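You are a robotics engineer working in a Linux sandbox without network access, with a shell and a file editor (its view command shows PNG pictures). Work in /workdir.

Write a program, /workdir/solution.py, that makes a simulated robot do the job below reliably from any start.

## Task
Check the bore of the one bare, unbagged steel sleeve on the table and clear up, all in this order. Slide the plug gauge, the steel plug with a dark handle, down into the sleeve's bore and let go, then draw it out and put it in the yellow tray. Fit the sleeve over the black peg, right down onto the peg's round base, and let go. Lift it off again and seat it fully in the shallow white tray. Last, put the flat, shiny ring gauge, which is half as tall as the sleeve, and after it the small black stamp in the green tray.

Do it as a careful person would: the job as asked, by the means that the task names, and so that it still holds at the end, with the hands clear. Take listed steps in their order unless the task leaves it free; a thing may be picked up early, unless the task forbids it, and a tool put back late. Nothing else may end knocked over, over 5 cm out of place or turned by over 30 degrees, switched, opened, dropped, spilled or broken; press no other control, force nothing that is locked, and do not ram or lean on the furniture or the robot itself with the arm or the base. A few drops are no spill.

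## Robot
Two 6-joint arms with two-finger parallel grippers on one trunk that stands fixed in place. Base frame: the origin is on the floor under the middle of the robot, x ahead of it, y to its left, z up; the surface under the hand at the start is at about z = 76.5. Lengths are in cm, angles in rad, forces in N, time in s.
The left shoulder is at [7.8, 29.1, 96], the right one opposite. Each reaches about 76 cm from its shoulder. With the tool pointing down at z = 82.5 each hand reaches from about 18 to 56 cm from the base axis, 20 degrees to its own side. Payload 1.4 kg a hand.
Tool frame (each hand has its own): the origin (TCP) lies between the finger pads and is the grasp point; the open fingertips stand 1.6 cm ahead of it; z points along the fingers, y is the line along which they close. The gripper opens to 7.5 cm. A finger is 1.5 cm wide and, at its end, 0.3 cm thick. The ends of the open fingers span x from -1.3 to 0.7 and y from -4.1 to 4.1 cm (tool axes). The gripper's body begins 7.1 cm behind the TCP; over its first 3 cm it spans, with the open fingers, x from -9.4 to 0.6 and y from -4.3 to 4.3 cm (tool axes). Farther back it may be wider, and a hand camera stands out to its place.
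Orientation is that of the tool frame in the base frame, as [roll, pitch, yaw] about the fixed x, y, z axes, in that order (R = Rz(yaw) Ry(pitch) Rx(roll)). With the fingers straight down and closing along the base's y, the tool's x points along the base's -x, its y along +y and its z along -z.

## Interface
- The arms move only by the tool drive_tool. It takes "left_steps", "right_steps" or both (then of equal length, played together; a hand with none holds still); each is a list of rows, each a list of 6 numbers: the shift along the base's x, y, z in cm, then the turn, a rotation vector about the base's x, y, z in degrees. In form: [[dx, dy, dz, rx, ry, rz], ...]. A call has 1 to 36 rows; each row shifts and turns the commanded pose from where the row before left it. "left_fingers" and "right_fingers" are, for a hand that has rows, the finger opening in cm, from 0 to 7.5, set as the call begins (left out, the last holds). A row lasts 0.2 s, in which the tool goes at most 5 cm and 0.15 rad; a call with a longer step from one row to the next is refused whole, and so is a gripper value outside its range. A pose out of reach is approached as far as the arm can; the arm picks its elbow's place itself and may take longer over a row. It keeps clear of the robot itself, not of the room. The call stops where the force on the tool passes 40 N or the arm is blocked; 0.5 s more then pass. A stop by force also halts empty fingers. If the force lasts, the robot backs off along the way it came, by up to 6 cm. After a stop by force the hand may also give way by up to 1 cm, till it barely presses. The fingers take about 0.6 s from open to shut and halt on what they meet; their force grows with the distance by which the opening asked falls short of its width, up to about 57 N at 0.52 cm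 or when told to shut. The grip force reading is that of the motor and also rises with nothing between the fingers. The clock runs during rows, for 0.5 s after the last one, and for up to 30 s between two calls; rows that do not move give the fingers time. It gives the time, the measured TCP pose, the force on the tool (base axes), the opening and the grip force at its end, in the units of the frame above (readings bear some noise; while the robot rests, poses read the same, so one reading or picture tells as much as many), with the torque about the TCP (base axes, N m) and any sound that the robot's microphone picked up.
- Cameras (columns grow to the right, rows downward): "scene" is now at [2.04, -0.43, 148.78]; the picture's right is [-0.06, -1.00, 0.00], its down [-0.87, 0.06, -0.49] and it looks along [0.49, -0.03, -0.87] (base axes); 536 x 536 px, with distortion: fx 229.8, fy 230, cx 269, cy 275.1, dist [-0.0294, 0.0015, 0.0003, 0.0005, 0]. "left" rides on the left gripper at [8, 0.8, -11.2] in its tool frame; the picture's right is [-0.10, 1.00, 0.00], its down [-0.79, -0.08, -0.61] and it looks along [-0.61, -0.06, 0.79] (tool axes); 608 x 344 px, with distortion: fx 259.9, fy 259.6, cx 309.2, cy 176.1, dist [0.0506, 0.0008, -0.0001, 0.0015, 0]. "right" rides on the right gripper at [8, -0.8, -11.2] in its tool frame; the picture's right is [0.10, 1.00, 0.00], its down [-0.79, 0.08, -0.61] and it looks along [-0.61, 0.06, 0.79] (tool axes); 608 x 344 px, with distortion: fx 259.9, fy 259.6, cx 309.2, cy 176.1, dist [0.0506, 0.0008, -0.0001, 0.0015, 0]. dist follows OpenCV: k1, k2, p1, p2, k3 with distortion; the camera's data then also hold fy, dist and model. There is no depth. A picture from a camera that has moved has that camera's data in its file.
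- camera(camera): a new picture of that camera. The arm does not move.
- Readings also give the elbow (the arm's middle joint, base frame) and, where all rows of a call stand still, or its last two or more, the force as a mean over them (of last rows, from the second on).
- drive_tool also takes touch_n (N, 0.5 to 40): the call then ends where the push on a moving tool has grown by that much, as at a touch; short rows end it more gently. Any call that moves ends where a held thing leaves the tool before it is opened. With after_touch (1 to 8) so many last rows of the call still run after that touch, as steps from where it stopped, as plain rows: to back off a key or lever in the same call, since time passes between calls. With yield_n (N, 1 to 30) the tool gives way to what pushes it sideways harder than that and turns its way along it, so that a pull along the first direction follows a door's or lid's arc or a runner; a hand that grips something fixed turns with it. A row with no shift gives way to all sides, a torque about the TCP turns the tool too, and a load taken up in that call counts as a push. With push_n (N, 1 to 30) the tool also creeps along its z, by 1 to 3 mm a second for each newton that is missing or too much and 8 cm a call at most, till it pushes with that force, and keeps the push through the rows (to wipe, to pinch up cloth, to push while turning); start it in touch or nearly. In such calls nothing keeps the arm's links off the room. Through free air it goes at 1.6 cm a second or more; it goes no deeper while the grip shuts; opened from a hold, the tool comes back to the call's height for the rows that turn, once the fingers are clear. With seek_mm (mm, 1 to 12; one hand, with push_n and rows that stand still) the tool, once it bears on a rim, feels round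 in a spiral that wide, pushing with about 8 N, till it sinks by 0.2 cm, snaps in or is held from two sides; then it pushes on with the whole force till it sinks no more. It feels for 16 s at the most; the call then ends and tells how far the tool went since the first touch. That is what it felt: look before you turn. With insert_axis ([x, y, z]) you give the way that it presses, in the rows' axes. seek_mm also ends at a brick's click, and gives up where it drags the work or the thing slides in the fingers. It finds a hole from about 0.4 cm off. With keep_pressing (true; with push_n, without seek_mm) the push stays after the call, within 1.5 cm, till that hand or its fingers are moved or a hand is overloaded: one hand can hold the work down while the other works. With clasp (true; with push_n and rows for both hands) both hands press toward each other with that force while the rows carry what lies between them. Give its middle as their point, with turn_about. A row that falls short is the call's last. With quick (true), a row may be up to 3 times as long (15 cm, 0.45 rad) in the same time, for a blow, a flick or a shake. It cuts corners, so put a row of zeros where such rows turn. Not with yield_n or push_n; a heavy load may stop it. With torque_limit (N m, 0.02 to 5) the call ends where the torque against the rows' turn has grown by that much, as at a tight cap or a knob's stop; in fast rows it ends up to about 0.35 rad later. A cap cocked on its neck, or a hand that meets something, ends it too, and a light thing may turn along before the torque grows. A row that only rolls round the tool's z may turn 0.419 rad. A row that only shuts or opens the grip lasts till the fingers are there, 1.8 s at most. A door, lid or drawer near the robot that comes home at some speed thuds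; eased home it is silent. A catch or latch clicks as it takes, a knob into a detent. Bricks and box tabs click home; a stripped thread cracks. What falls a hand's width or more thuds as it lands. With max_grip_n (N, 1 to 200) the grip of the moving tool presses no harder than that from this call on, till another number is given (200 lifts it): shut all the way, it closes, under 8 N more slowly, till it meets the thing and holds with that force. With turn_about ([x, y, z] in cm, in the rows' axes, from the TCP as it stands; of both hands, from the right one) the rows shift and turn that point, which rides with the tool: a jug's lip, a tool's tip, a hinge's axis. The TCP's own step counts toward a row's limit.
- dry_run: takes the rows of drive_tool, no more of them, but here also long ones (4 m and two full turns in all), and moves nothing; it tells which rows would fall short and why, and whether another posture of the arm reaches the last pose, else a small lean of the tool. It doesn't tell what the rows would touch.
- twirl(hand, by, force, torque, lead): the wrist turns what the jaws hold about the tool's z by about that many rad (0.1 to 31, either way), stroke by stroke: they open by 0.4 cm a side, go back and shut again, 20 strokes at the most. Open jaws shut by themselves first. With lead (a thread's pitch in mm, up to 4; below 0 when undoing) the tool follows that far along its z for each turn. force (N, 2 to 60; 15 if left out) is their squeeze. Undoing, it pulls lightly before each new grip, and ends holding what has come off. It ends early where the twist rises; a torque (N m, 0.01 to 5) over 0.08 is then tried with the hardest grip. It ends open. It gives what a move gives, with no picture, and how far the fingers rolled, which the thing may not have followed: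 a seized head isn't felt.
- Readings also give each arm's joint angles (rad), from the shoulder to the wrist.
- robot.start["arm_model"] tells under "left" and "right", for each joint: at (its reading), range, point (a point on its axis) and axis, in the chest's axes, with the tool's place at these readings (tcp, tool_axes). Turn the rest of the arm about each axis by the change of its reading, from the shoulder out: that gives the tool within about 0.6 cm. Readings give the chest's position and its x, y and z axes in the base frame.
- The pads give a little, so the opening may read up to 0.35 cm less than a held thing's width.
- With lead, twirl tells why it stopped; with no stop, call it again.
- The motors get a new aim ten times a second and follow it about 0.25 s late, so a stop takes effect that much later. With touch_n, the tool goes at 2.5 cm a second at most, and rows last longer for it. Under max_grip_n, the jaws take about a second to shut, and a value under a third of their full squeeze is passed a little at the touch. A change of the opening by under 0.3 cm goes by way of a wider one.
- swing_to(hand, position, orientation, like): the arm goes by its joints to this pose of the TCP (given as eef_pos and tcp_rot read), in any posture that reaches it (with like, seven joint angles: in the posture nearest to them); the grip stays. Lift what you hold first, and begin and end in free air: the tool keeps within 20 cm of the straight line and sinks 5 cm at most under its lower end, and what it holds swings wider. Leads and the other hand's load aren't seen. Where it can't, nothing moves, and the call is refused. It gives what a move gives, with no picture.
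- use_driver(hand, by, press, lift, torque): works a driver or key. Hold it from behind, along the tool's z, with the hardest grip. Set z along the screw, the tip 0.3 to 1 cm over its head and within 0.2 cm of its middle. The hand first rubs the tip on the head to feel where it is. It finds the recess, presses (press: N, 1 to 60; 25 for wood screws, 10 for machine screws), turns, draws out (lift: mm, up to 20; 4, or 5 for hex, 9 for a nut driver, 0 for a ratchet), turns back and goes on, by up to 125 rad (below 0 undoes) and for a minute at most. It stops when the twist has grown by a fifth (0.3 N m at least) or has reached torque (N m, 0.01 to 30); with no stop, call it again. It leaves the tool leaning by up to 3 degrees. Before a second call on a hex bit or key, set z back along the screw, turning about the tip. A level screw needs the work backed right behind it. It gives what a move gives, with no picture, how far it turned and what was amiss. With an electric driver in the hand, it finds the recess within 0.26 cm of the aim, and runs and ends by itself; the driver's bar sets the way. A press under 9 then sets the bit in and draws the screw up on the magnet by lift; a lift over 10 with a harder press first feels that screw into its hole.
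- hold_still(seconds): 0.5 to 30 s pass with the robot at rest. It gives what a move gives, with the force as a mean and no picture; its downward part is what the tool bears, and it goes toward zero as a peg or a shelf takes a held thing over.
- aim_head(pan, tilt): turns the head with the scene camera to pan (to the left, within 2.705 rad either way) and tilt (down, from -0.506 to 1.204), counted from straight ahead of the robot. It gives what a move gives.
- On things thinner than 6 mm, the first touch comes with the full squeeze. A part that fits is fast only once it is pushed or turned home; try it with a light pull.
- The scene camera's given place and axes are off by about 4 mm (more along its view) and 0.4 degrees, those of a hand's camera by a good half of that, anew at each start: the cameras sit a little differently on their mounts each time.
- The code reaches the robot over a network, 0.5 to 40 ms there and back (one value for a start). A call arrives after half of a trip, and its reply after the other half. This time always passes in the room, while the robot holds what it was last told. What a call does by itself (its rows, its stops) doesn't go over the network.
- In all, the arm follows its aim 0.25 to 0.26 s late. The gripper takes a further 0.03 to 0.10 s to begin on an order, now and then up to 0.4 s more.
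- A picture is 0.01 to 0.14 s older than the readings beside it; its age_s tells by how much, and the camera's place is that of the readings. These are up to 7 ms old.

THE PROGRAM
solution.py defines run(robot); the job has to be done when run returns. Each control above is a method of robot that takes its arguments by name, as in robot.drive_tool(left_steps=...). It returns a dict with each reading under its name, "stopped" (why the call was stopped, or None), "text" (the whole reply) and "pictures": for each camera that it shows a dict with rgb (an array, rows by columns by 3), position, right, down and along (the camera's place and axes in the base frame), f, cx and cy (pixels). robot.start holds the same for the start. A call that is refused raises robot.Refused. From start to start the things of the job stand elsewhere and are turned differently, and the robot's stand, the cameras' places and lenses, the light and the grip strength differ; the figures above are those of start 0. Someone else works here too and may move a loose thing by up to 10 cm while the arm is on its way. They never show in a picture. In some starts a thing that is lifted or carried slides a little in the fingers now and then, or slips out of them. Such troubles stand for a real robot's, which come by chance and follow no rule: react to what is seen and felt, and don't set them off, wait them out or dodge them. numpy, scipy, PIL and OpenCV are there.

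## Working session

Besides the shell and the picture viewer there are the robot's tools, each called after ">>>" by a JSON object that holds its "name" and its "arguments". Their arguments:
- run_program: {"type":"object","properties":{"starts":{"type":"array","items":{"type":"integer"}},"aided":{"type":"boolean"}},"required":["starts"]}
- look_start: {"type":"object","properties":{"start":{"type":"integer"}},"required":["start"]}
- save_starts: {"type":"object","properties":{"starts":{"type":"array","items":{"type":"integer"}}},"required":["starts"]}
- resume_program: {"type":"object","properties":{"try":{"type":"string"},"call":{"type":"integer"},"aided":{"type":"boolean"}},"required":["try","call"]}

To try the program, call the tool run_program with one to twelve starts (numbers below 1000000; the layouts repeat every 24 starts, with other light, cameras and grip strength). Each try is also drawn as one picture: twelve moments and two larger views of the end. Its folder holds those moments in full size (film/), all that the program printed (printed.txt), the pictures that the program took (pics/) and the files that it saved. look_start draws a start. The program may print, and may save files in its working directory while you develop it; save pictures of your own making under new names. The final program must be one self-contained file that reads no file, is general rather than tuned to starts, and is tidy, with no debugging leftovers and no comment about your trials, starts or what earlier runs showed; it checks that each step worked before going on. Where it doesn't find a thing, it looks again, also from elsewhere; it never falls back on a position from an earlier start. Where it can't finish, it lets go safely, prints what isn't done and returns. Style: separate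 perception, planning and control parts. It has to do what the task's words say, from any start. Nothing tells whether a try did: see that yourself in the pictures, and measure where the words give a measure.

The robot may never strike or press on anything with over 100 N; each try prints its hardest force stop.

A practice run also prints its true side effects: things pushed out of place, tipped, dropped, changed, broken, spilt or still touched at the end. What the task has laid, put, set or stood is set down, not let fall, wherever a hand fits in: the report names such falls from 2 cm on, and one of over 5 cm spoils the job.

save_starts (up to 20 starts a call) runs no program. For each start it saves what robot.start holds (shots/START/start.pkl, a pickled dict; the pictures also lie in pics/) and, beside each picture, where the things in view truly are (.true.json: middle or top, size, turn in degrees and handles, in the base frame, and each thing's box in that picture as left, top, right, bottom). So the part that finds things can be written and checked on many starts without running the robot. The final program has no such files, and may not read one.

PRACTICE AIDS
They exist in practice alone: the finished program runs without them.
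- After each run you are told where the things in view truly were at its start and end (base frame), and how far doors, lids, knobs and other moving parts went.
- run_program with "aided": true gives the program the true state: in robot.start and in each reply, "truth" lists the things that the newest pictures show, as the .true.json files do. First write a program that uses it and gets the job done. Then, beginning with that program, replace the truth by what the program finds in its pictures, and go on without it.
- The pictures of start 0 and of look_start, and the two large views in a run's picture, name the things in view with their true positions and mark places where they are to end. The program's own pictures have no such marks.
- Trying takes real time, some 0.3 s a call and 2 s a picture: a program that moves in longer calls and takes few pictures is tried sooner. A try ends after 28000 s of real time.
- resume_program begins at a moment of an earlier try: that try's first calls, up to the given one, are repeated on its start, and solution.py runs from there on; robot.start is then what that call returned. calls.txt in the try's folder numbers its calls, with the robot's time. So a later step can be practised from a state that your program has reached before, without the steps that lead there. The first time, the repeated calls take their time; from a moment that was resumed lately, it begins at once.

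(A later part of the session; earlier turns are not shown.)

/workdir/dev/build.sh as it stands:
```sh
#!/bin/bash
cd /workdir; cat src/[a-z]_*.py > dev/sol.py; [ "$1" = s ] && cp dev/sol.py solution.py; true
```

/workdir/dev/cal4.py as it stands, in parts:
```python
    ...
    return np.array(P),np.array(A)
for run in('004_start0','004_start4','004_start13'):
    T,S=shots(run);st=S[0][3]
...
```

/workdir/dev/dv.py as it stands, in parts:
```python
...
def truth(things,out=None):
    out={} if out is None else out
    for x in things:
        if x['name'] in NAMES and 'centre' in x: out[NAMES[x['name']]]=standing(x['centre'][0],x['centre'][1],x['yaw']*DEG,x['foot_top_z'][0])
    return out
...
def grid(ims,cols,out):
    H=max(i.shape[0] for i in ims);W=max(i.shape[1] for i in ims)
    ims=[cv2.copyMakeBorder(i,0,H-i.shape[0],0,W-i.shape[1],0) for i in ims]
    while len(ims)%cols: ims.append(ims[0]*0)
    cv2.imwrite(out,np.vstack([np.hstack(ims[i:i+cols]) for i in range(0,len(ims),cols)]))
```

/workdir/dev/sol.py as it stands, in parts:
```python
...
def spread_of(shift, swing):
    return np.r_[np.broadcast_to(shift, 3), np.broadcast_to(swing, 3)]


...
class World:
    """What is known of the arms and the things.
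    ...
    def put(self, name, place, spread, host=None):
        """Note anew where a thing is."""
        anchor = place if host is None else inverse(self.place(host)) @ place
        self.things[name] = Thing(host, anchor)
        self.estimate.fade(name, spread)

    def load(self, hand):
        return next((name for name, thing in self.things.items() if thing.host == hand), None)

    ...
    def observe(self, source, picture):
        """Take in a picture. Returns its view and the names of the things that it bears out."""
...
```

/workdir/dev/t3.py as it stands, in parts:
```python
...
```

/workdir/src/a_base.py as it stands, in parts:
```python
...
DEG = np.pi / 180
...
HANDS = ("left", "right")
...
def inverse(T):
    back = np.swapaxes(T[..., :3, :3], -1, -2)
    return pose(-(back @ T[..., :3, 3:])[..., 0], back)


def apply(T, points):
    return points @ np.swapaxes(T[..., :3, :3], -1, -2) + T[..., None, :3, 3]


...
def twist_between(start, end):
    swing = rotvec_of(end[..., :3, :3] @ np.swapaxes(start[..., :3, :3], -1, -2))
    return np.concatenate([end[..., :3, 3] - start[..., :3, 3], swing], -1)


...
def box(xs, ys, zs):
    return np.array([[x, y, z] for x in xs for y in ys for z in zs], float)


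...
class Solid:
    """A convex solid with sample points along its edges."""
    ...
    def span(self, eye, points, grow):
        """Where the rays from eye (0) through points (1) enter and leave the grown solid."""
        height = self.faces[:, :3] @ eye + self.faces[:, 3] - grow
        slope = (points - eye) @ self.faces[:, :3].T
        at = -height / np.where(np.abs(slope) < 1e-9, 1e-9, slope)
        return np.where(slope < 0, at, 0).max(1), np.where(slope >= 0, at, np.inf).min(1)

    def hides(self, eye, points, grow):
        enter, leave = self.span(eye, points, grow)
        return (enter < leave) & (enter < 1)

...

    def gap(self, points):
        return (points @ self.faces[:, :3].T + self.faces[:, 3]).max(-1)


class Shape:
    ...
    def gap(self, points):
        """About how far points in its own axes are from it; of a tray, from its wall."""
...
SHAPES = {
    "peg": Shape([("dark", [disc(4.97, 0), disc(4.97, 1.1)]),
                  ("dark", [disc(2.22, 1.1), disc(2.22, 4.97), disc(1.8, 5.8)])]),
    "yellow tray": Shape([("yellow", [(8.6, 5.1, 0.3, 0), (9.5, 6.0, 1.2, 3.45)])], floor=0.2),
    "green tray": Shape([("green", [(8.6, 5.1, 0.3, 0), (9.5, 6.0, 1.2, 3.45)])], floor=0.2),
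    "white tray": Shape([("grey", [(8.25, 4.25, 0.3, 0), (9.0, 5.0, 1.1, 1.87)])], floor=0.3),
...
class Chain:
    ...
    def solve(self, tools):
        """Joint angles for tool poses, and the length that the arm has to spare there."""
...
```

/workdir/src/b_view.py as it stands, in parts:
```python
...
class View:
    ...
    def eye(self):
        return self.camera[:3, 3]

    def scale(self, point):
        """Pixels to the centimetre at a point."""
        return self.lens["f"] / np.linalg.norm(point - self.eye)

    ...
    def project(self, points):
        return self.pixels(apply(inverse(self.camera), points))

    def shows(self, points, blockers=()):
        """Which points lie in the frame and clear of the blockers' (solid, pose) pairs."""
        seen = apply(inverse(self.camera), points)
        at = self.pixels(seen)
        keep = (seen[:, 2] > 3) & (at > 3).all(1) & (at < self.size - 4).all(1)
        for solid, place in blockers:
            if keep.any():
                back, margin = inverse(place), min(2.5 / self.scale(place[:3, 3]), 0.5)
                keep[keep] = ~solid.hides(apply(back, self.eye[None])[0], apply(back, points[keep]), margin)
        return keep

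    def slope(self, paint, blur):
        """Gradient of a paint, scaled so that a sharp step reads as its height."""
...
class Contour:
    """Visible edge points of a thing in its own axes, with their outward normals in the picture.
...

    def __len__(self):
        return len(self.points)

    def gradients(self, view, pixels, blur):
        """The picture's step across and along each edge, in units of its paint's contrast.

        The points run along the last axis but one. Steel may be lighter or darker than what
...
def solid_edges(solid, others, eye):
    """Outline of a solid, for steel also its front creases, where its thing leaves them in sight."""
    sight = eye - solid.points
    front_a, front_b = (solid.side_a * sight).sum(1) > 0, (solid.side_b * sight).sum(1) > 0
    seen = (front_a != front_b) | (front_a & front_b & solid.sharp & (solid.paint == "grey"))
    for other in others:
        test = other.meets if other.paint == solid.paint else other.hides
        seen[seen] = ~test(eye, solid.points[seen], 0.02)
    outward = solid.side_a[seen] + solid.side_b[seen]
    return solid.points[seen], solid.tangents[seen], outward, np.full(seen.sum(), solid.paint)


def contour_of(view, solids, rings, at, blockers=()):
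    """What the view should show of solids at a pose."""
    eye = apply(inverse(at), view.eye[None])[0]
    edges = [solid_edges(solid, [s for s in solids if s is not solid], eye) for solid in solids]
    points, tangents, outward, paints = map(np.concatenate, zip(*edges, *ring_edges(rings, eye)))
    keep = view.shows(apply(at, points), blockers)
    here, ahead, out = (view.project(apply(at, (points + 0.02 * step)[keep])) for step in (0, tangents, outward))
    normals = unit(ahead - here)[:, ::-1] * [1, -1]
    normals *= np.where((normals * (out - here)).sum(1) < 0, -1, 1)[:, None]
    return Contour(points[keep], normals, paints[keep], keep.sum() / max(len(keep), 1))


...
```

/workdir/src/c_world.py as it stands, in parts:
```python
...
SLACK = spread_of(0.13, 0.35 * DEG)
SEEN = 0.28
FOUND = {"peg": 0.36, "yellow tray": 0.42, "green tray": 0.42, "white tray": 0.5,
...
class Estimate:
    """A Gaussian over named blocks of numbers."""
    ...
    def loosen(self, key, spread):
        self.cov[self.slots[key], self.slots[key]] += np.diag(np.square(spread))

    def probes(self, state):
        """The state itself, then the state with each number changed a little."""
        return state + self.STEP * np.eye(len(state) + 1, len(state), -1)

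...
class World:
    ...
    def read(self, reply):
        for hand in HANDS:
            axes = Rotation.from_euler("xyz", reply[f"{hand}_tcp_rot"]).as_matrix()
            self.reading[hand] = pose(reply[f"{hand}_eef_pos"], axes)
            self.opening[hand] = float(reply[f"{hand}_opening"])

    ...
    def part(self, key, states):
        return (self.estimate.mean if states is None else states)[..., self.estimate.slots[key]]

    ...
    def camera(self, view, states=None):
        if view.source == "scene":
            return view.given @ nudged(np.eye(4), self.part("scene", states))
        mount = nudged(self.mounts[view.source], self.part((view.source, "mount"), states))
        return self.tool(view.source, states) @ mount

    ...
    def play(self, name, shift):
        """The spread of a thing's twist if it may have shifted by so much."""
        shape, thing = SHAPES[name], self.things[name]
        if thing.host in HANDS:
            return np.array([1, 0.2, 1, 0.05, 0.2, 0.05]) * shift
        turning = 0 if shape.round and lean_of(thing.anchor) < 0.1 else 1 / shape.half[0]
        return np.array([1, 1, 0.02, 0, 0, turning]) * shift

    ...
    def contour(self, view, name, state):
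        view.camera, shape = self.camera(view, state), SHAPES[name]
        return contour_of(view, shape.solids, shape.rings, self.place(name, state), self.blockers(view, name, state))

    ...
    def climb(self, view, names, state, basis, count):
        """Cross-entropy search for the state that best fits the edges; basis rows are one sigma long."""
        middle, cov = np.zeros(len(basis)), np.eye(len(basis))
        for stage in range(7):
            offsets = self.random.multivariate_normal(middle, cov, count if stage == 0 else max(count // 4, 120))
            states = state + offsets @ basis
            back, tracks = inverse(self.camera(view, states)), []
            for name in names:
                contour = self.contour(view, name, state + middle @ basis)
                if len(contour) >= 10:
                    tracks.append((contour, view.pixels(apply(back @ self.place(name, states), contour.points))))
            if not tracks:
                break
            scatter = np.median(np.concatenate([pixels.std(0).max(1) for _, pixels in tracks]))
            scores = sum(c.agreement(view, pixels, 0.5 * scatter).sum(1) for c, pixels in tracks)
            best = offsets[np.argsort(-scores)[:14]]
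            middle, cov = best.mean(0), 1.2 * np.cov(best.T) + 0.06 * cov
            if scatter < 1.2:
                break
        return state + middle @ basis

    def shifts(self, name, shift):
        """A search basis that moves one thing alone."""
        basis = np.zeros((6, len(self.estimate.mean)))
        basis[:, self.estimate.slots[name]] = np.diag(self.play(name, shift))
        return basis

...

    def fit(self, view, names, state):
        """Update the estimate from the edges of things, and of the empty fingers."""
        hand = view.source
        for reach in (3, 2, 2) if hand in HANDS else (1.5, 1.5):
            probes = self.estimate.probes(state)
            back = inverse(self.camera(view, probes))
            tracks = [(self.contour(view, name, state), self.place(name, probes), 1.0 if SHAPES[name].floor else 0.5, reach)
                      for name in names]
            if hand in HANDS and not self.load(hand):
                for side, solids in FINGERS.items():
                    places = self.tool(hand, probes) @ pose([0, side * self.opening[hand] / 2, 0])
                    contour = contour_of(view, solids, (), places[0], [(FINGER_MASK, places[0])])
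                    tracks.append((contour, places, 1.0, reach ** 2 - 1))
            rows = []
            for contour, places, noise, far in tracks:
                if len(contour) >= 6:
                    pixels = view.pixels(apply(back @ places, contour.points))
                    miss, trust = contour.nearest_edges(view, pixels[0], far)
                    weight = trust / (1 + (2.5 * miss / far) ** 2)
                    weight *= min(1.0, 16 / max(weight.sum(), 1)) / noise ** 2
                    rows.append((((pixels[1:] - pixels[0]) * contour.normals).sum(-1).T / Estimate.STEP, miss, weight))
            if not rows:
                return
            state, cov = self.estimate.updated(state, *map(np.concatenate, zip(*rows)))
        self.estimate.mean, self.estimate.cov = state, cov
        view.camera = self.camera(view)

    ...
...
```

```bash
            score, share = self.score(view, name, state)
            if share < 0.25:
                continue
            moved = self.climb(view, [name], state, self.shifts(name, 0.35 if score > SEEN else 0.7), 300)
            better = self.score(view, name, moved)[0]
            if better > max(score + 0.1, SEEN):
                self.estimate.loosen(name, np.abs(self.part(name, moved - state)) + self.play(name, 0.1))
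                state, score = moved, better
            if score > SEEN:
                seen.append(name)
            if score > SEEN or share > 0.55:
                self.things[name].missing = score <= SEEN
        self.fit(view, seen, state)
        return view, seen

    # Finding things.

    def free_spots(self, view, name, step, near):
        """Places on the table within reach and in sight where no other thing stands."""
        spots = np.mgrid[-10:80:step, -75:75:step].reshape(2, -1).T
        reach = np.min([np.linalg.norm(spots - chain.foot[:2], axis=1) for chain in self.chains.values()], axis=0)
        spots = spots[reach < 72 if near is None else np.linalg.norm(spots - near[:2, 3], axis=1) < 14]
        points = np.c_[spots, np.full(len(spots), TABLE + 0.5)]
        free = view.shows(points, [(PLATE, np.eye(4))])
        for other, thing in self.things.items():
            if other != name and not thing.missing and thing.host is None:
                local, shape = apply(inverse(self.place(other)), points), SHAPES[other]
                free &= shape.gap(local) > 0.7 * SHAPES[name].half[1]
                if SHAPES[name].floor:
                    free &= (np.abs(local[:, :2]) > shape.half).any(1)
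        for other, place in self.refuted:
            if other == name:
                free &= np.linalg.norm(spots - place[:2, 3], axis=1) > 1.5
        return spots[free]

    def search(self, view, name, near=None):
        """Look for a thing all over a picture, or near a pose; note its place if it is there."""
        shape, before = SHAPES[name], self.things.get(name)
        before = before and Thing(before.host, nudged(before.anchor, self.part(name, None)), True)
        step, finds = 1.0 if shape.floor else 0.5, []
        view.camera = self.camera(view)
        spots = self.free_spots(view, name, step, near)
        for place in scan(view, shape, np.eye(4), spots, step, self.blockers(view, name)):
            self.put(name, place, np.zeros(6))
            state = self.climb(view, [name], self.estimate.mean, self.shifts(name, 0.7 * step), 200)
            score, share = self.score(view, name, state)
            finds.append((score * min(1.0, share + 0.35), self.place(name, state)))
        score, place = max(finds, key=lambda find: find[0], default=(0.0, None))
        if score < FOUND[name]:
            self.things.pop(name, None)
            if before:
                self.things[name] = before
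                self.estimate.fade(name, self.play(name, 0.3))
            return False
        self.put(name, place, np.zeros(6))
        self.estimate.loosen(name, self.play(name, 1.5))
        self.fit(view, [name], self.estimate.mean)
        return True


FINGER_MASK = Solid(box((-12, 3), (-4, 4), (-9, -2.2)))
E
dev/build.sh
cat > dev/dv.py <<'E'
import sys;sys.path.insert(0,'/workdir/dev')
import pickle,json,time,numpy as np,cv2
from sol import *
import sol
np.set_printoptions(suppress=True,linewidth=220,precision=2)
NAMES={'bare steel sleeve':'sleeve','plug gauge':'plug','black bore gauge peg':'peg','30 mm ring gauge':'ring','pre-inked inspection stamp':'stamp','yellow sample tray':'yellow tray','green bore-ok tray':'green tray','white to-measure tray':'white tray'}
def truth(things,out=None):
    out={} if out is None else out
    for x in things:
        if x['name'] in NAMES and 'centre' in x: out[NAMES[x['name']]]=standing(x['centre'][0],x['centre'][1],x['yaw']*DEG,x['foot_top_z'][0])
    return out
def tool_of(o,h): return pose(o[h+'_eef_pos'],Rotation.from_euler('xyz',o[h+'_tcp_rot']).as_matrix())
def draw(view,items,K=2,g=.7):
    im=(255*(view.lens['rgb'][:,:,::-1]/255)**g).astype(np.uint8);im=cv2.resize(im,None,fx=K,fy=K,interpolation=cv2.INTER_CUBIC)
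    for c,T,col in items:
        for u in view.project(apply(T,c.points)):
            cv2.circle(im,tuple(np.round(((u+.5)*K-.5)*8).astype(int)),7,col,-1,cv2.LINE_AA,3)
    return im
def overlay(w,view,seen,K=1.4):
    items=[(w.contour(view,n,None),w.place(n),(0,0,255) if n in seen else (255,255,0)) for n in w.things];h=view.source
    if h in HANDS and not w.load(h):
        for side,so in FINGERS.items():
            T=w.tool(h)@pose([0,side*w.opening[h]/2,0]);items.append((contour_of(view,so,(),T,[(FINGER_MASK,T)]),T,(0,255,0)))
    return draw(view,items,K)
def grid(ims,cols,out):
    H=max(i.shape[0] for i in ims);W=max(i.shape[1] for i in ims)
    ims=[cv2.copyMakeBorder(i,0,H-i.shape[0],0,W-i.shape[1],0) for i in ims]
    while len(ims)%cols: ims.append(ims[0]*0)
    cv2.imwrite(out,np.vstack([np.hstack(ims[i:i+cols]) for i in range(0,len(ims),cols)]))
E
cat > dev/t3.py <<'E'
from dv import *
run=sys.argv[1];log=pickle.load(open(f'runs/{run}/log.pkl','rb'));T={}
for t,o in log: truth(o.get('truth',[]),T)
w=World(log[0][1]);ims=[];P=pickle.load(open('dev/poses.pkl','rb'));i=2
for t,o in log[1:]:
    if 'right_opening' in o: w.read(o)
    for c,p in o.get('pictures',{}).items():
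        i+=1;t0=time.time()
        if c!='scene': before=w.tool(c)
        v,seen=w.observe(c,p)
        if c=='scene':
            print([n for n in SHAPES if not w.search(v,n)],time.time()-t0,{n:(w.place(n)[:2,3]-T[n][:2,3]).round(2).tolist() for n in w.things},{n:round(float(w.score(v,n,None)[0]),2) for n in w.things})
        else:
            tw=twist_between(before,w.tool(c))
            if i%3==0 or i<7: print(i,t,c,'%.1fs'%(time.time()-t0),'innov',tw[:3],tw[3:]/DEG,' '.join('%s %.2f(%.1f)'%((n[:3],)+w.score(v,n,None)) for n in w.things if w.score(v,n,None)[1]>.25),[n for n in w.things if w.things[n].missing])
            if i%9==4: ims.append(overlay(w,v,seen))
print({n:(w.place(n)[:2,3]-T[n][:2,3]).round(2).tolist() for n in w.things});print([w.part((h,'mount'),None) for h in HANDS],[w.part((h,'offsets'),None)/DEG for h in HANDS],[w.part((h,'base'),None) for h in HANDS])
grid(ims[:6],2,'view/a.png')
E
OMP_NUM_THREADS=1 python3 dev/t3.py 004_start4
```

```text
['ring'] 10.97326111793518 {'peg': [0.63, -0.2], 'yellow tray': [0.51, -0.09], 'green tray': [0.75, -0.35], 'white tray': [1.01, -0.27], 'stamp': [0.87, -0.13], 'sleeve': [0.61, -0.18], 'plug': [0.62, 21.05]} {'peg': 0.49, 'yellow tray': 0.68, 'green tray': 0.69, 'white tray': 0.64, 'stamp': 0.22, 'sleeve': 0.5, 'plug': 0.42}
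4 fing right 0.5s innov [ 0.23 -0.18  0.71] [ 0.9  -6.63 -1.14] peg 0.37(1.0) yel 0.50(1.0) gre 0.52(0.5) whi 0.65(0.5) sta 0.06(0.3) sle 0.68(0.9) []
5 fing right 0.4s innov [ 0.02 -0.   -0.  ] [-0.02 -0.01 -0.06] peg 0.38(1.0) yel 0.48(1.0) gre 0.51(0.5) whi 0.62(0.7) sta 0.05(0.3) sle 0.66(0.9) []
6 fing right 0.2s innov [ 0.01  0.01 -0.01] [-0.01 -0.09 -0.02] peg 0.38(1.0) yel 0.50(0.9) gre 0.53(0.5) whi 0.58(0.8) sta 0.07(0.3) sle 0.68(0.9) []
9 fing right 0.2s innov [ 0.02 -0.01 -0.  ] [ 0.   -0.01 -0.03] peg 0.38(1.0) yel 0.49(1.0) gre 0.51(0.5) whi 0.66(0.6) sta 0.07(0.3) sle 0.67(0.9) []
12 bare right 0.2s innov [-0.08 -0.03 -0.28] [ 0.38  0.4  -0.24] peg 0.49(0.9) gre 0.45(0.9) whi 0.64(0.8) sta 0.26(1.0) plu 0.06(0.9) ['stamp', 'plug']
15 plug right 0.2s innov [-0.01  0.09  0.08] [ 0.08 -0.05 -0.13] peg 0.37(1.0) yel 0.72(0.3) gre 0.53(0.9) whi 0.63(0.8) sta 0.29(0.8) plu -0.02(0.4) ['plug']
18 peg right 0.3s innov [ 0.28 -0.08  0.03] [ 0.01 -0.36  0.03] peg -0.09(0.3) gre 0.23(0.8) whi 0.51(0.4) sta -0.11(1.0) plu -0.02(1.0) ['stamp', 'plug']
21 peg right 0.2s innov [-0.07 -0.03 -0.06] [ 0.16 -0.02  0.06] peg 0.34(0.8) gre 0.45(0.7) whi 0.36(0.8) sta 0.38(1.0) plu 0.06(1.0) ['plug']
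24 white right 0.2s innov [-0.05  0.14  0.14] [-0.05 -0.23  0.13] peg 0.30(0.7) gre 0.42(0.6) whi 0.53(1.0) sta 0.42(1.0) plu 0.08(1.0) ['peg', 'plug']
27 yellow right 0.1s innov [ 0.13  0.01 -0.15] [-0.19  0.53 -0.18] yel 0.74(0.6) whi 0.57(0.4) ['plug']
30 fing left 0.5s innov [-1.4  -0.65  1.02] [ 0.13 -1.1   2.33] peg 0.51(1.0) yel 0.41(0.4) gre 0.39(1.0) whi 0.55(0.5) sta 0.35(0.9) sle 0.47(1.0) plu -0.04(0.6) ['plug']
33 fing left 0.2s innov [ 0.11 -0.01 -0.14] [-0.05  0.13  0.02] peg 0.55(1.0) yel 0.40(0.4) gre 0.49(0.8) whi 0.58(0.8) sta 0.39(1.0) sle 0.52(1.0) plu -0.04(0.6) ['plug']
36 ring left 0.3s innov [ 0.35  0.16 -0.27] [-0.19  0.36  0.05] peg 0.56(1.0) yel 0.13(0.4) gre 0.58(0.9) whi 0.55(0.4) sta 0.40(1.0) sle 0.39(1.0) plu -0.03(0.5) ['plug']
39 ring left 0.2s innov [ 0.19 -0.03 -0.02] [-0.07  0.15 -0.32] yel 0.46(0.8) gre 0.62(0.9) whi 0.56(0.6) sta 0.37(0.8) sle 0.42(1.0) ['plug']
42 stamp left 0.2s innov [-0.07  0.18 -0.04] [-0.01  0.28 -0.01] peg 0.51(1.0) gre 0.64(0.8) whi 0.59(0.8) sta 0.49(0.7) plu -0.06(0.5) ['plug']
45 green bore left 0.2s innov [-0.09 -0.05  0.03] [-0.07  0.06 -0.01] peg 0.65(1.0) gre 0.78(0.6) whi 0.70(1.0) ['plug']
48 bare left 0.2s innov [ 0.14 -0.06 -0.12] [ 0.59 -0.23 -0.03] peg 0.57(0.6) yel 0.42(0.4) whi 0.64(0.7) sle 0.39(1.0) plu -0.07(0.4) ['plug']
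51 bare left 0.3s innov [-0.08 -0.04 -0.05] [-0.41  0.19 -0.57] peg 0.51(1.0) yel 0.61(0.4) gre 0.67(0.5) whi 0.55(0.6) sta 0.44(1.0) sle 0.50(1.0) plu -0.03(0.7) ['plug']
{'peg': [0.35, -0.05], 'yellow tray': [0.74, -0.23], 'green tray': [-0.53, -0.05], 'white tray': [0.4, 0.14], 'stamp': [0.03, -0.13], 'sleeve': [0.27, -0.36], 'plug': [3.26, 20.01]}
[array([-0.11,  0.01, -0.21,  0.  , -0.  , -0.  ]), array([ 0.16, -0.03, -0.13,  0.  ,  0.  ,  0.  ])] [array([-1.5 , -0.1 , -0.76,  1.69, -0.54,  0.11]), array([-0.21,  0.17, -1.4 , -5.05, -0.35,  1.09])] [array([ 0.13, -1.08, -0.44]), array([-2.16, -0.31, -0.31])]
```

View /workdir/view/a.png

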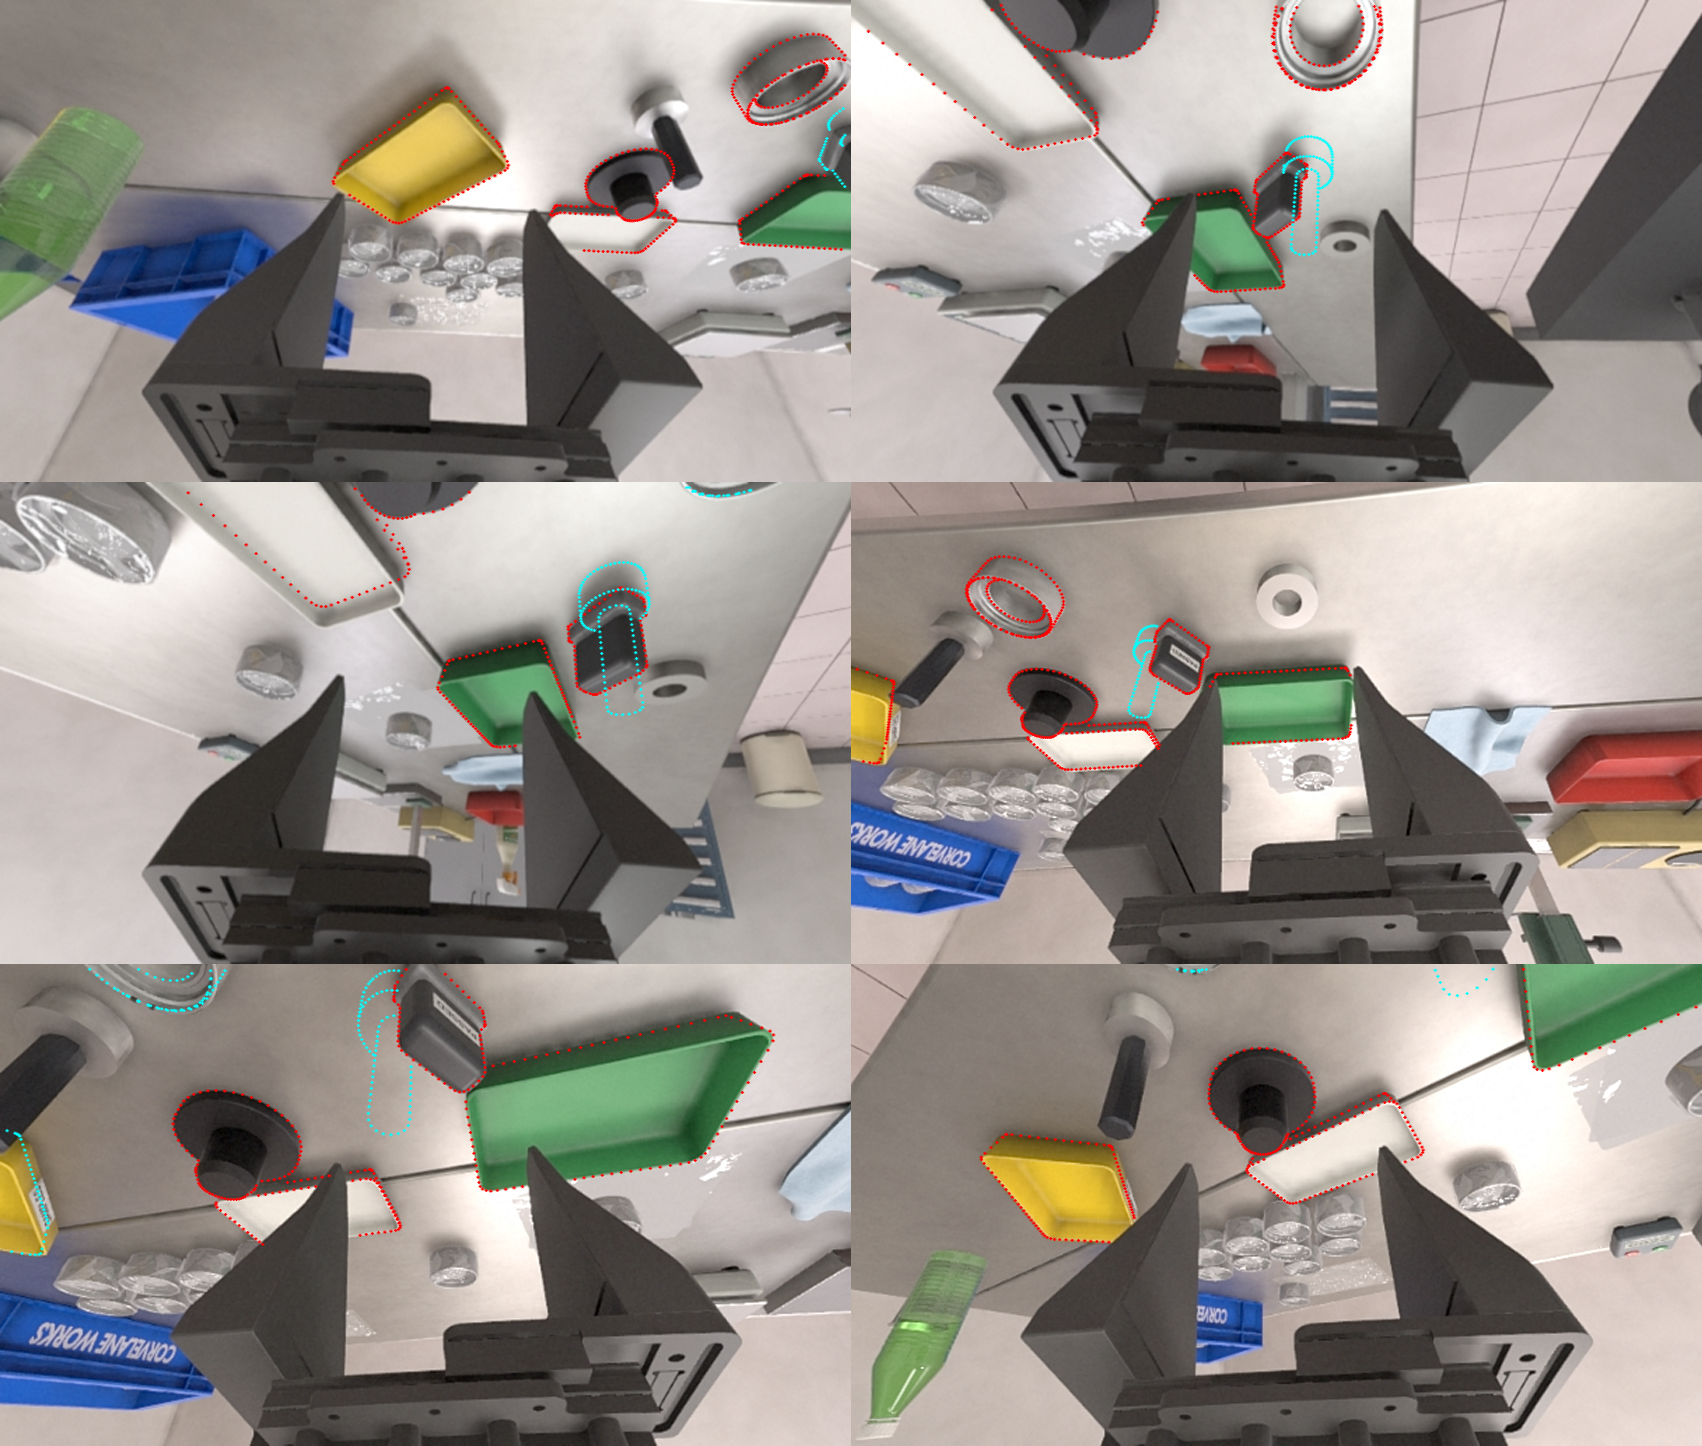

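```bash
cd /workdir; python3 - <<'E'
s=open('src/b_view.py').read()
s=s.replace('''    def shows(self, points, blockers=()):
        """Which points lie in the frame and clear of the blockers' (solid, pose) pairs."""
''','''    def shows(self, points, blockers=(), dark=False):
        """Which points lie in the frame and clear of the blockers' (solid, pose) pairs.

        Dark points do not show against a dark blocker behind them either.
        """
''')
s=s.replace('''            if keep.any():
                back, margin = inverse(place), min(2.5 / self.scale(place[:3, 3]), 0.5)
                keep[keep] = ~solid.hides(apply(back, self.eye[None])[0], apply(back, points[keep]), margin)
        return keep
''','''            if keep.any():
                back, margin = inverse(place), min(2.5 / self.scale(place[:3, 3]), 0.6)
                enter, leave = solid.span(apply(back, self.eye[None])[0], apply(back, points), margin)
                keep &= ~((enter < leave) & ((enter < 1) | (dark & (solid.paint == "dark"))))
        return keep
''')
s=s.replace('''    keep = view.shows(apply(at, points), blockers)
''','''    keep = view.shows(apply(at, points), blockers, paints == "dark")
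''')
s=s.replace('''        test = other.meets if other.paint == solid.paint else other.hides
        seen[seen] = ~test(eye, solid.points[seen], 0.02)
''','''        enter, leave = other.span(eye, solid.points[seen], 0.02)
        seen[seen] = ~((enter < leave) & ((enter < 1) | (other.paint == solid.paint)))
''')
s=s.replace('''    def __len__(self):
        return len(self.points)
''','''    def __len__(self):
        return len(self.points)

    def only(self, which):
        return Contour(self.points[which], self.normals[which], self.paints[which], self.share)
''')
open('src/b_view.py','w').write(s)
s=open('src/a_base.py').read()
a=s.index('    def hides(self');b=s.index('    def gap(self, points):\n        return (points @')
s=s[:a]+s[b:]
open('src/a_base.py','w').write(s)
s=open('src/c_world.py').read()
s=s.replace('''

FINGER_MASK = Solid(box((-12, 3), (-4, 4), (-9, -2.2)))
''','')
s=s.replace('''                    contour = contour_of(view, solids, (), places[0], [(FINGER_MASK, places[0])])
                    tracks.append((contour, places, 1.0, reach ** 2 - 1))
''','''                    contour = contour_of(view, solids, (), places[0])
                    tracks.append((contour.only(contour.points[:, 2] > -2), places, 1.0, reach ** 2 - 1))
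''')
s=s.replace("SEEN = 0.28","SEEN = 0.22")
a=s.index('    def shifts(self');b=s.index('    def fit(self')
s=s[:a]+'''    def nudge(self, view, name, state, spread):
        """Search one thing's pose alone."""
        basis = np.zeros((6, len(state)))
        basis[:, self.estimate.slots[name]] = np.diag(spread)
        return self.climb(view, [name], state, basis, 250)

    def lock_on(self, view, names):
        """Search the camera's pose, then that of each thing, as far as they are in doubt."""
        state, cov = self.estimate.mean, self.estimate.cov
        cameras = self.camera(view, self.estimate.probes(state))
        slope = twist_between(cameras[0], cameras[1:]).T / Estimate.STEP
        doubt = slope @ cov @ slope.T
        basis = np.linalg.solve(np.linalg.cholesky(doubt), slope @ cov)
        marks = [name for name in names if not self.things[name].missing and self.things[name].host not in HANDS]
        state = self.climb(view, marks, state, 1.3 * basis, 3000 if doubt[3:, 3:].trace() > (2 * DEG) ** 2 else 500)
        left = np.sqrt(np.maximum(np.diag(cov - basis.T @ basis), 0))
        for name in names:
            state = self.nudge(view, name, state, self.part(name, left) + self.play(name, 0.04))
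        return state

'''+s[b:]
a=s.index('        for name in names:\n            self.estimate.loosen(name, self.play(name, 0.02))');b=s.index('    # Finding things.')
s=s[:a]+'''        for name in names:
            self.estimate.loosen(name, self.play(name, 0.03))
        state, seen = self.lock_on(view, names), []
        for name in names:
            score, share = self.score(view, name, state)
            if share > 0.25 and score > SEEN + 0.15 * self.things[name].missing:
                seen.append(name)
                self.things[name].missing = False
            elif share > 0.6:
                self.things[name].missing = True
            if name not in seen:
                state[self.estimate.slots[name]] = self.part(name, None)
        self.fit(view, seen, state)
        return view, seen

'''+s[b:]
s=s.replace("state = self.climb(view, [name], self.estimate.mean, self.shifts(name, 0.7 * step), 200)","state = self.nudge(view, name, self.estimate.mean, self.play(name, 0.7 * step))")
s=s.replace('''        score, place = max(finds''','''        self.finds = finds
        score, place = max(finds''')
open('src/c_world.py','w').write(s)
s=open('dev/dv.py').read()
s=s.replace("items.append((contour_of(view,so,(),T,[(FINGER_MASK,T)]),T,(0,255,0)))","c=contour_of(view,so,(),T);items.append((c.only(c.points[:,2]>-2),T,(0,255,0)))")
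open('dev/dv.py','w').write(s)
s=open('dev/t3.py').read()
s=s.replace("print([n for n in SHAPES if not w.search(v,n)],","print([(n,w.search(v,n),sorted([round(float(f[0]),2) for f in w.finds])[::-1][:2]) for n in SHAPES],").replace("i%3==0 or i<7","i%4==0")
open('dev/t3.py','w').write(s)
E
dev/build.sh; OMP_NUM_THREADS=1 python3 dev/t3.py 004_start4
```

```text
[('peg', True, [0.48, 0.26]), ('yellow tray', True, [0.68, 0.66]), ('green tray', True, [0.64, 0.63]), ('white tray', True, [0.63, 0.49]), ('stamp', True, [0.44, 0.41]), ('sleeve', True, [0.52, 0.36]), ('ring', False, [0.47, 0.35]), ('plug', True, [0.44, 0.38])] 9.417968034744263 {'peg': [0.68, -0.22], 'yellow tray': [0.57, -0.12], 'green tray': [0.79, -0.38], 'white tray': [0.91, -0.31], 'stamp': [0.92, -0.15], 'sleeve': [0.65, -0.21], 'plug': [0.6, -0.17]} {'peg': 0.5, 'yellow tray': 0.68, 'green tray': 0.7, 'white tray': 0.62, 'stamp': 0.43, 'sleeve': 0.5, 'plug': 0.44}
4 fing right 0.5s innov [ 0.1  -0.13  0.91] [ 0.78 -6.77 -1.12] peg 0.47(0.8) yel 0.51(1.0) gre 0.52(0.5) whi 0.64(0.6) sta 0.13(0.4) sle 0.67(0.9) plu 0.50(0.9) []
8 fing right 0.2s innov [ 0.01 -0.02  0.03] [-0.    0.05 -0.01] peg 0.46(0.8) yel 0.48(1.0) gre 0.51(0.5) whi 0.58(0.8) sta 0.11(0.4) sle 0.67(0.9) plu 0.49(0.9) []
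12 bare right 0.2s innov [-0.19 -0.   -0.22] [ 0.55  0.46 -0.06] peg 0.49(0.9) gre 0.50(0.8) whi 0.64(0.8) sta 0.27(1.0) []
16 plug right 0.2s innov [ 0.25 -0.33 -0.06] [-0.26 -0.32 -0.46] peg 0.33(0.7) gre 0.55(0.9) whi 0.61(0.8) sta 0.40(1.0) sle 0.66(1.0) []
20 peg right 0.2s innov [ 0.06 -0.15  0.01] [ 0.02  0.02 -0.22] peg 0.52(1.0) gre 0.56(0.5) whi 0.53(0.9) sta 0.42(0.5) sle 0.74(0.9) plu 0.51(0.4) []
24 white right 0.2s innov [0.05 0.06 0.14] [-0.13 -0.07 -0.05] peg 0.30(0.7) gre 0.41(0.6) whi 0.56(0.9) sta 0.42(1.0) []
28 yellow right 0.1s innov [-0.04 -0.27  0.09] [-0.2  -0.01  0.23] peg 0.53(0.8) yel 0.69(0.5) whi 0.60(0.9) []
32 fing left 0.2s innov [ 0.04  0.02 -0.03] [ 0.05 -0.01  0.12] peg 0.56(1.0) yel 0.49(0.3) gre 0.59(0.6) whi 0.67(0.7) sta 0.43(1.0) sle 0.53(1.0) plu 0.45(1.0) []
36 ring left 0.2s innov [ 0.1   0.15 -0.03] [0.08 0.11 0.34] peg 0.56(1.0) yel 0.14(0.4) gre 0.61(0.9) whi 0.66(0.3) sta 0.40(1.0) sle 0.41(1.0) plu 0.40(0.8) []
40 stamp left 0.2s innov [-0.11 -0.24  0.03] [0.55 0.39 0.51] peg 0.53(1.0) yel 0.32(0.3) gre 0.62(0.9) whi 0.59(0.6) sta 0.33(0.9) sle 0.23(0.3) plu 0.44(0.9) []
44 green bore left 0.1s innov [-0.21  0.   -0.12] [-0.15  0.33 -0.15] peg 0.57(0.4) gre 0.80(0.6) whi 0.71(1.0) []
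48 bare left 0.2s innov [ 0.39  0.19 -0.03] [ 0.35 -0.4   0.2 ] peg 0.60(0.6) yel 0.44(0.5) whi 0.64(0.7) sle 0.36(1.0) plu 0.48(1.0) []
{'peg': [0.56, -0.15], 'yellow tray': [0.37, -0.52], 'green tray': [0.52, -0.1], 'white tray': [0.66, -0.2], 'stamp': [0.7, 0.01], 'sleeve': [0.59, -0.07], 'plug': [0.64, -0.17]}
[array([-0.44, -0.03,  0.16,  0.  , -0.  , -0.  ]), array([ 0.01, -0.04,  0.34, -0.  , -0.  ,  0.  ])] [array([-0.09, -0.52,  0.63,  0.71, -0.53,  0.38]), array([-0.62,  0.01, -1.83, -4.46, -0.53,  0.85])] [array([0.89, 0.03, 0.24]), array([-2.67, -0.28, -0.26])]
```

View /workdir/view/a.png

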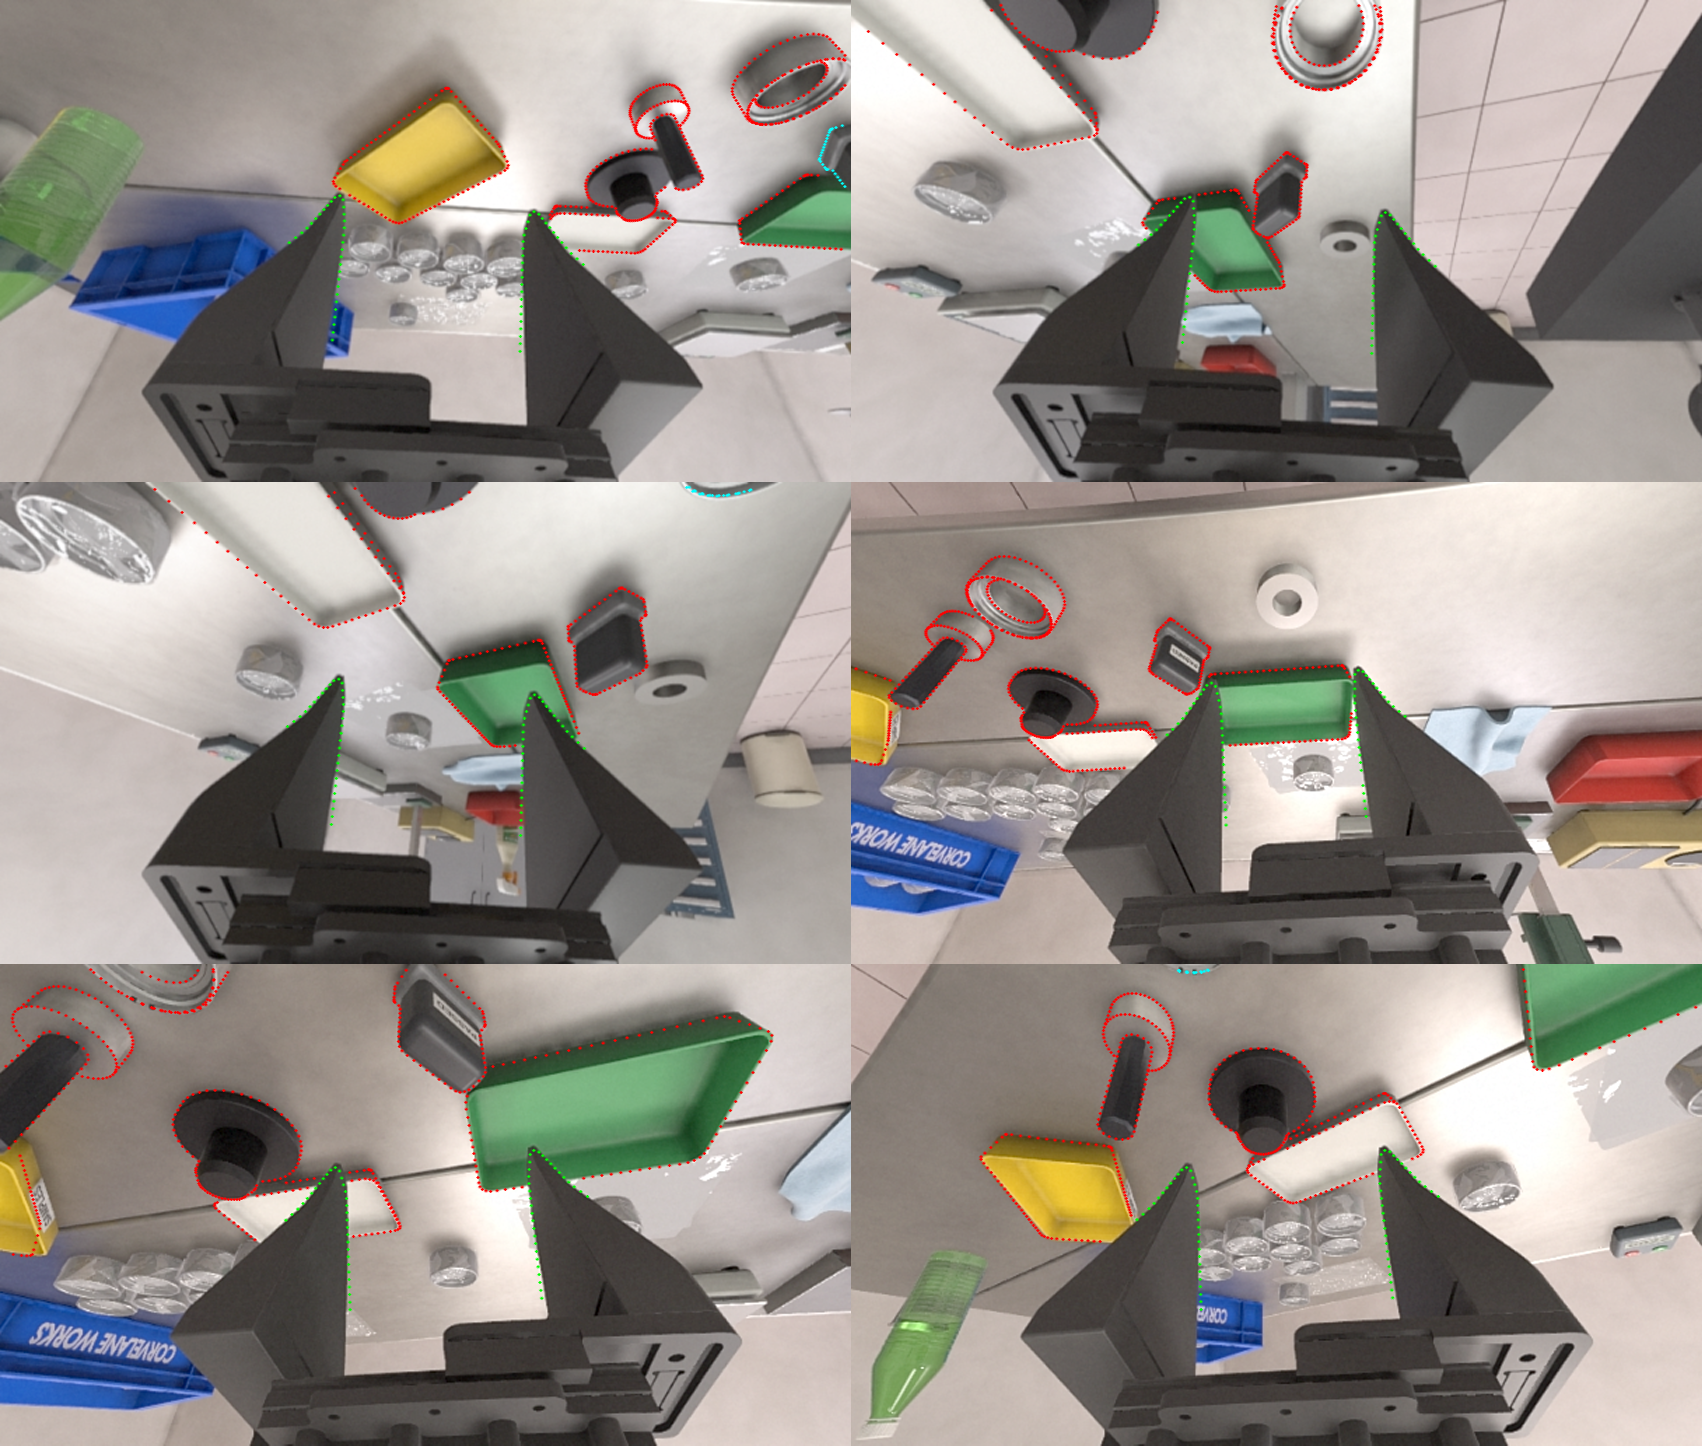

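```bash
cd /workdir; cat > dev/t4.py <<'E'
from dv import *
ims=[];ims2=[]
for run in('004_start0','004_start4','004_start13'):
  log=pickle.load(open(f'runs/{run}/log.pkl','rb'));T={}
  for t,o in log: truth(o.get('truth',[]),T)
  w=World(log[0][1]);k=0
  for n in T: w.put(n,T[n],spread_of([.04,.04,0],[0,0,.01]))
  for t,o in log[1:]:
    if 'right_opening' in o: w.read(o)
    for c,p in o.get('pictures',{}).items():
        if c!='left': continue
        v,seen=w.observe(c,p)
        if t=='stamp' and w.score(v,'stamp',None)[1]>.85 and k<2:
            k+=1;im=overlay(w,v,seen,4);u=(v.project(apply(w.place('stamp'),np.array([[0,0,3.]])))[0]*4).astype(int);ims.append(cv2.copyMakeBorder(im,280,280,280,280,0)[u[1]:u[1]+560,u[0]:u[0]+560][::-1,::-1])
        if t=='fing' and 3<w.opening[c]<4: ims2.append(overlay(w,v,seen,5)[650:1210,1250:1810])
grid(ims[:3]+ims2,3,'view/a.png')
E
OMP_NUM_THREADS=1 python3 dev/t4.py
```

```text
(no output)
```

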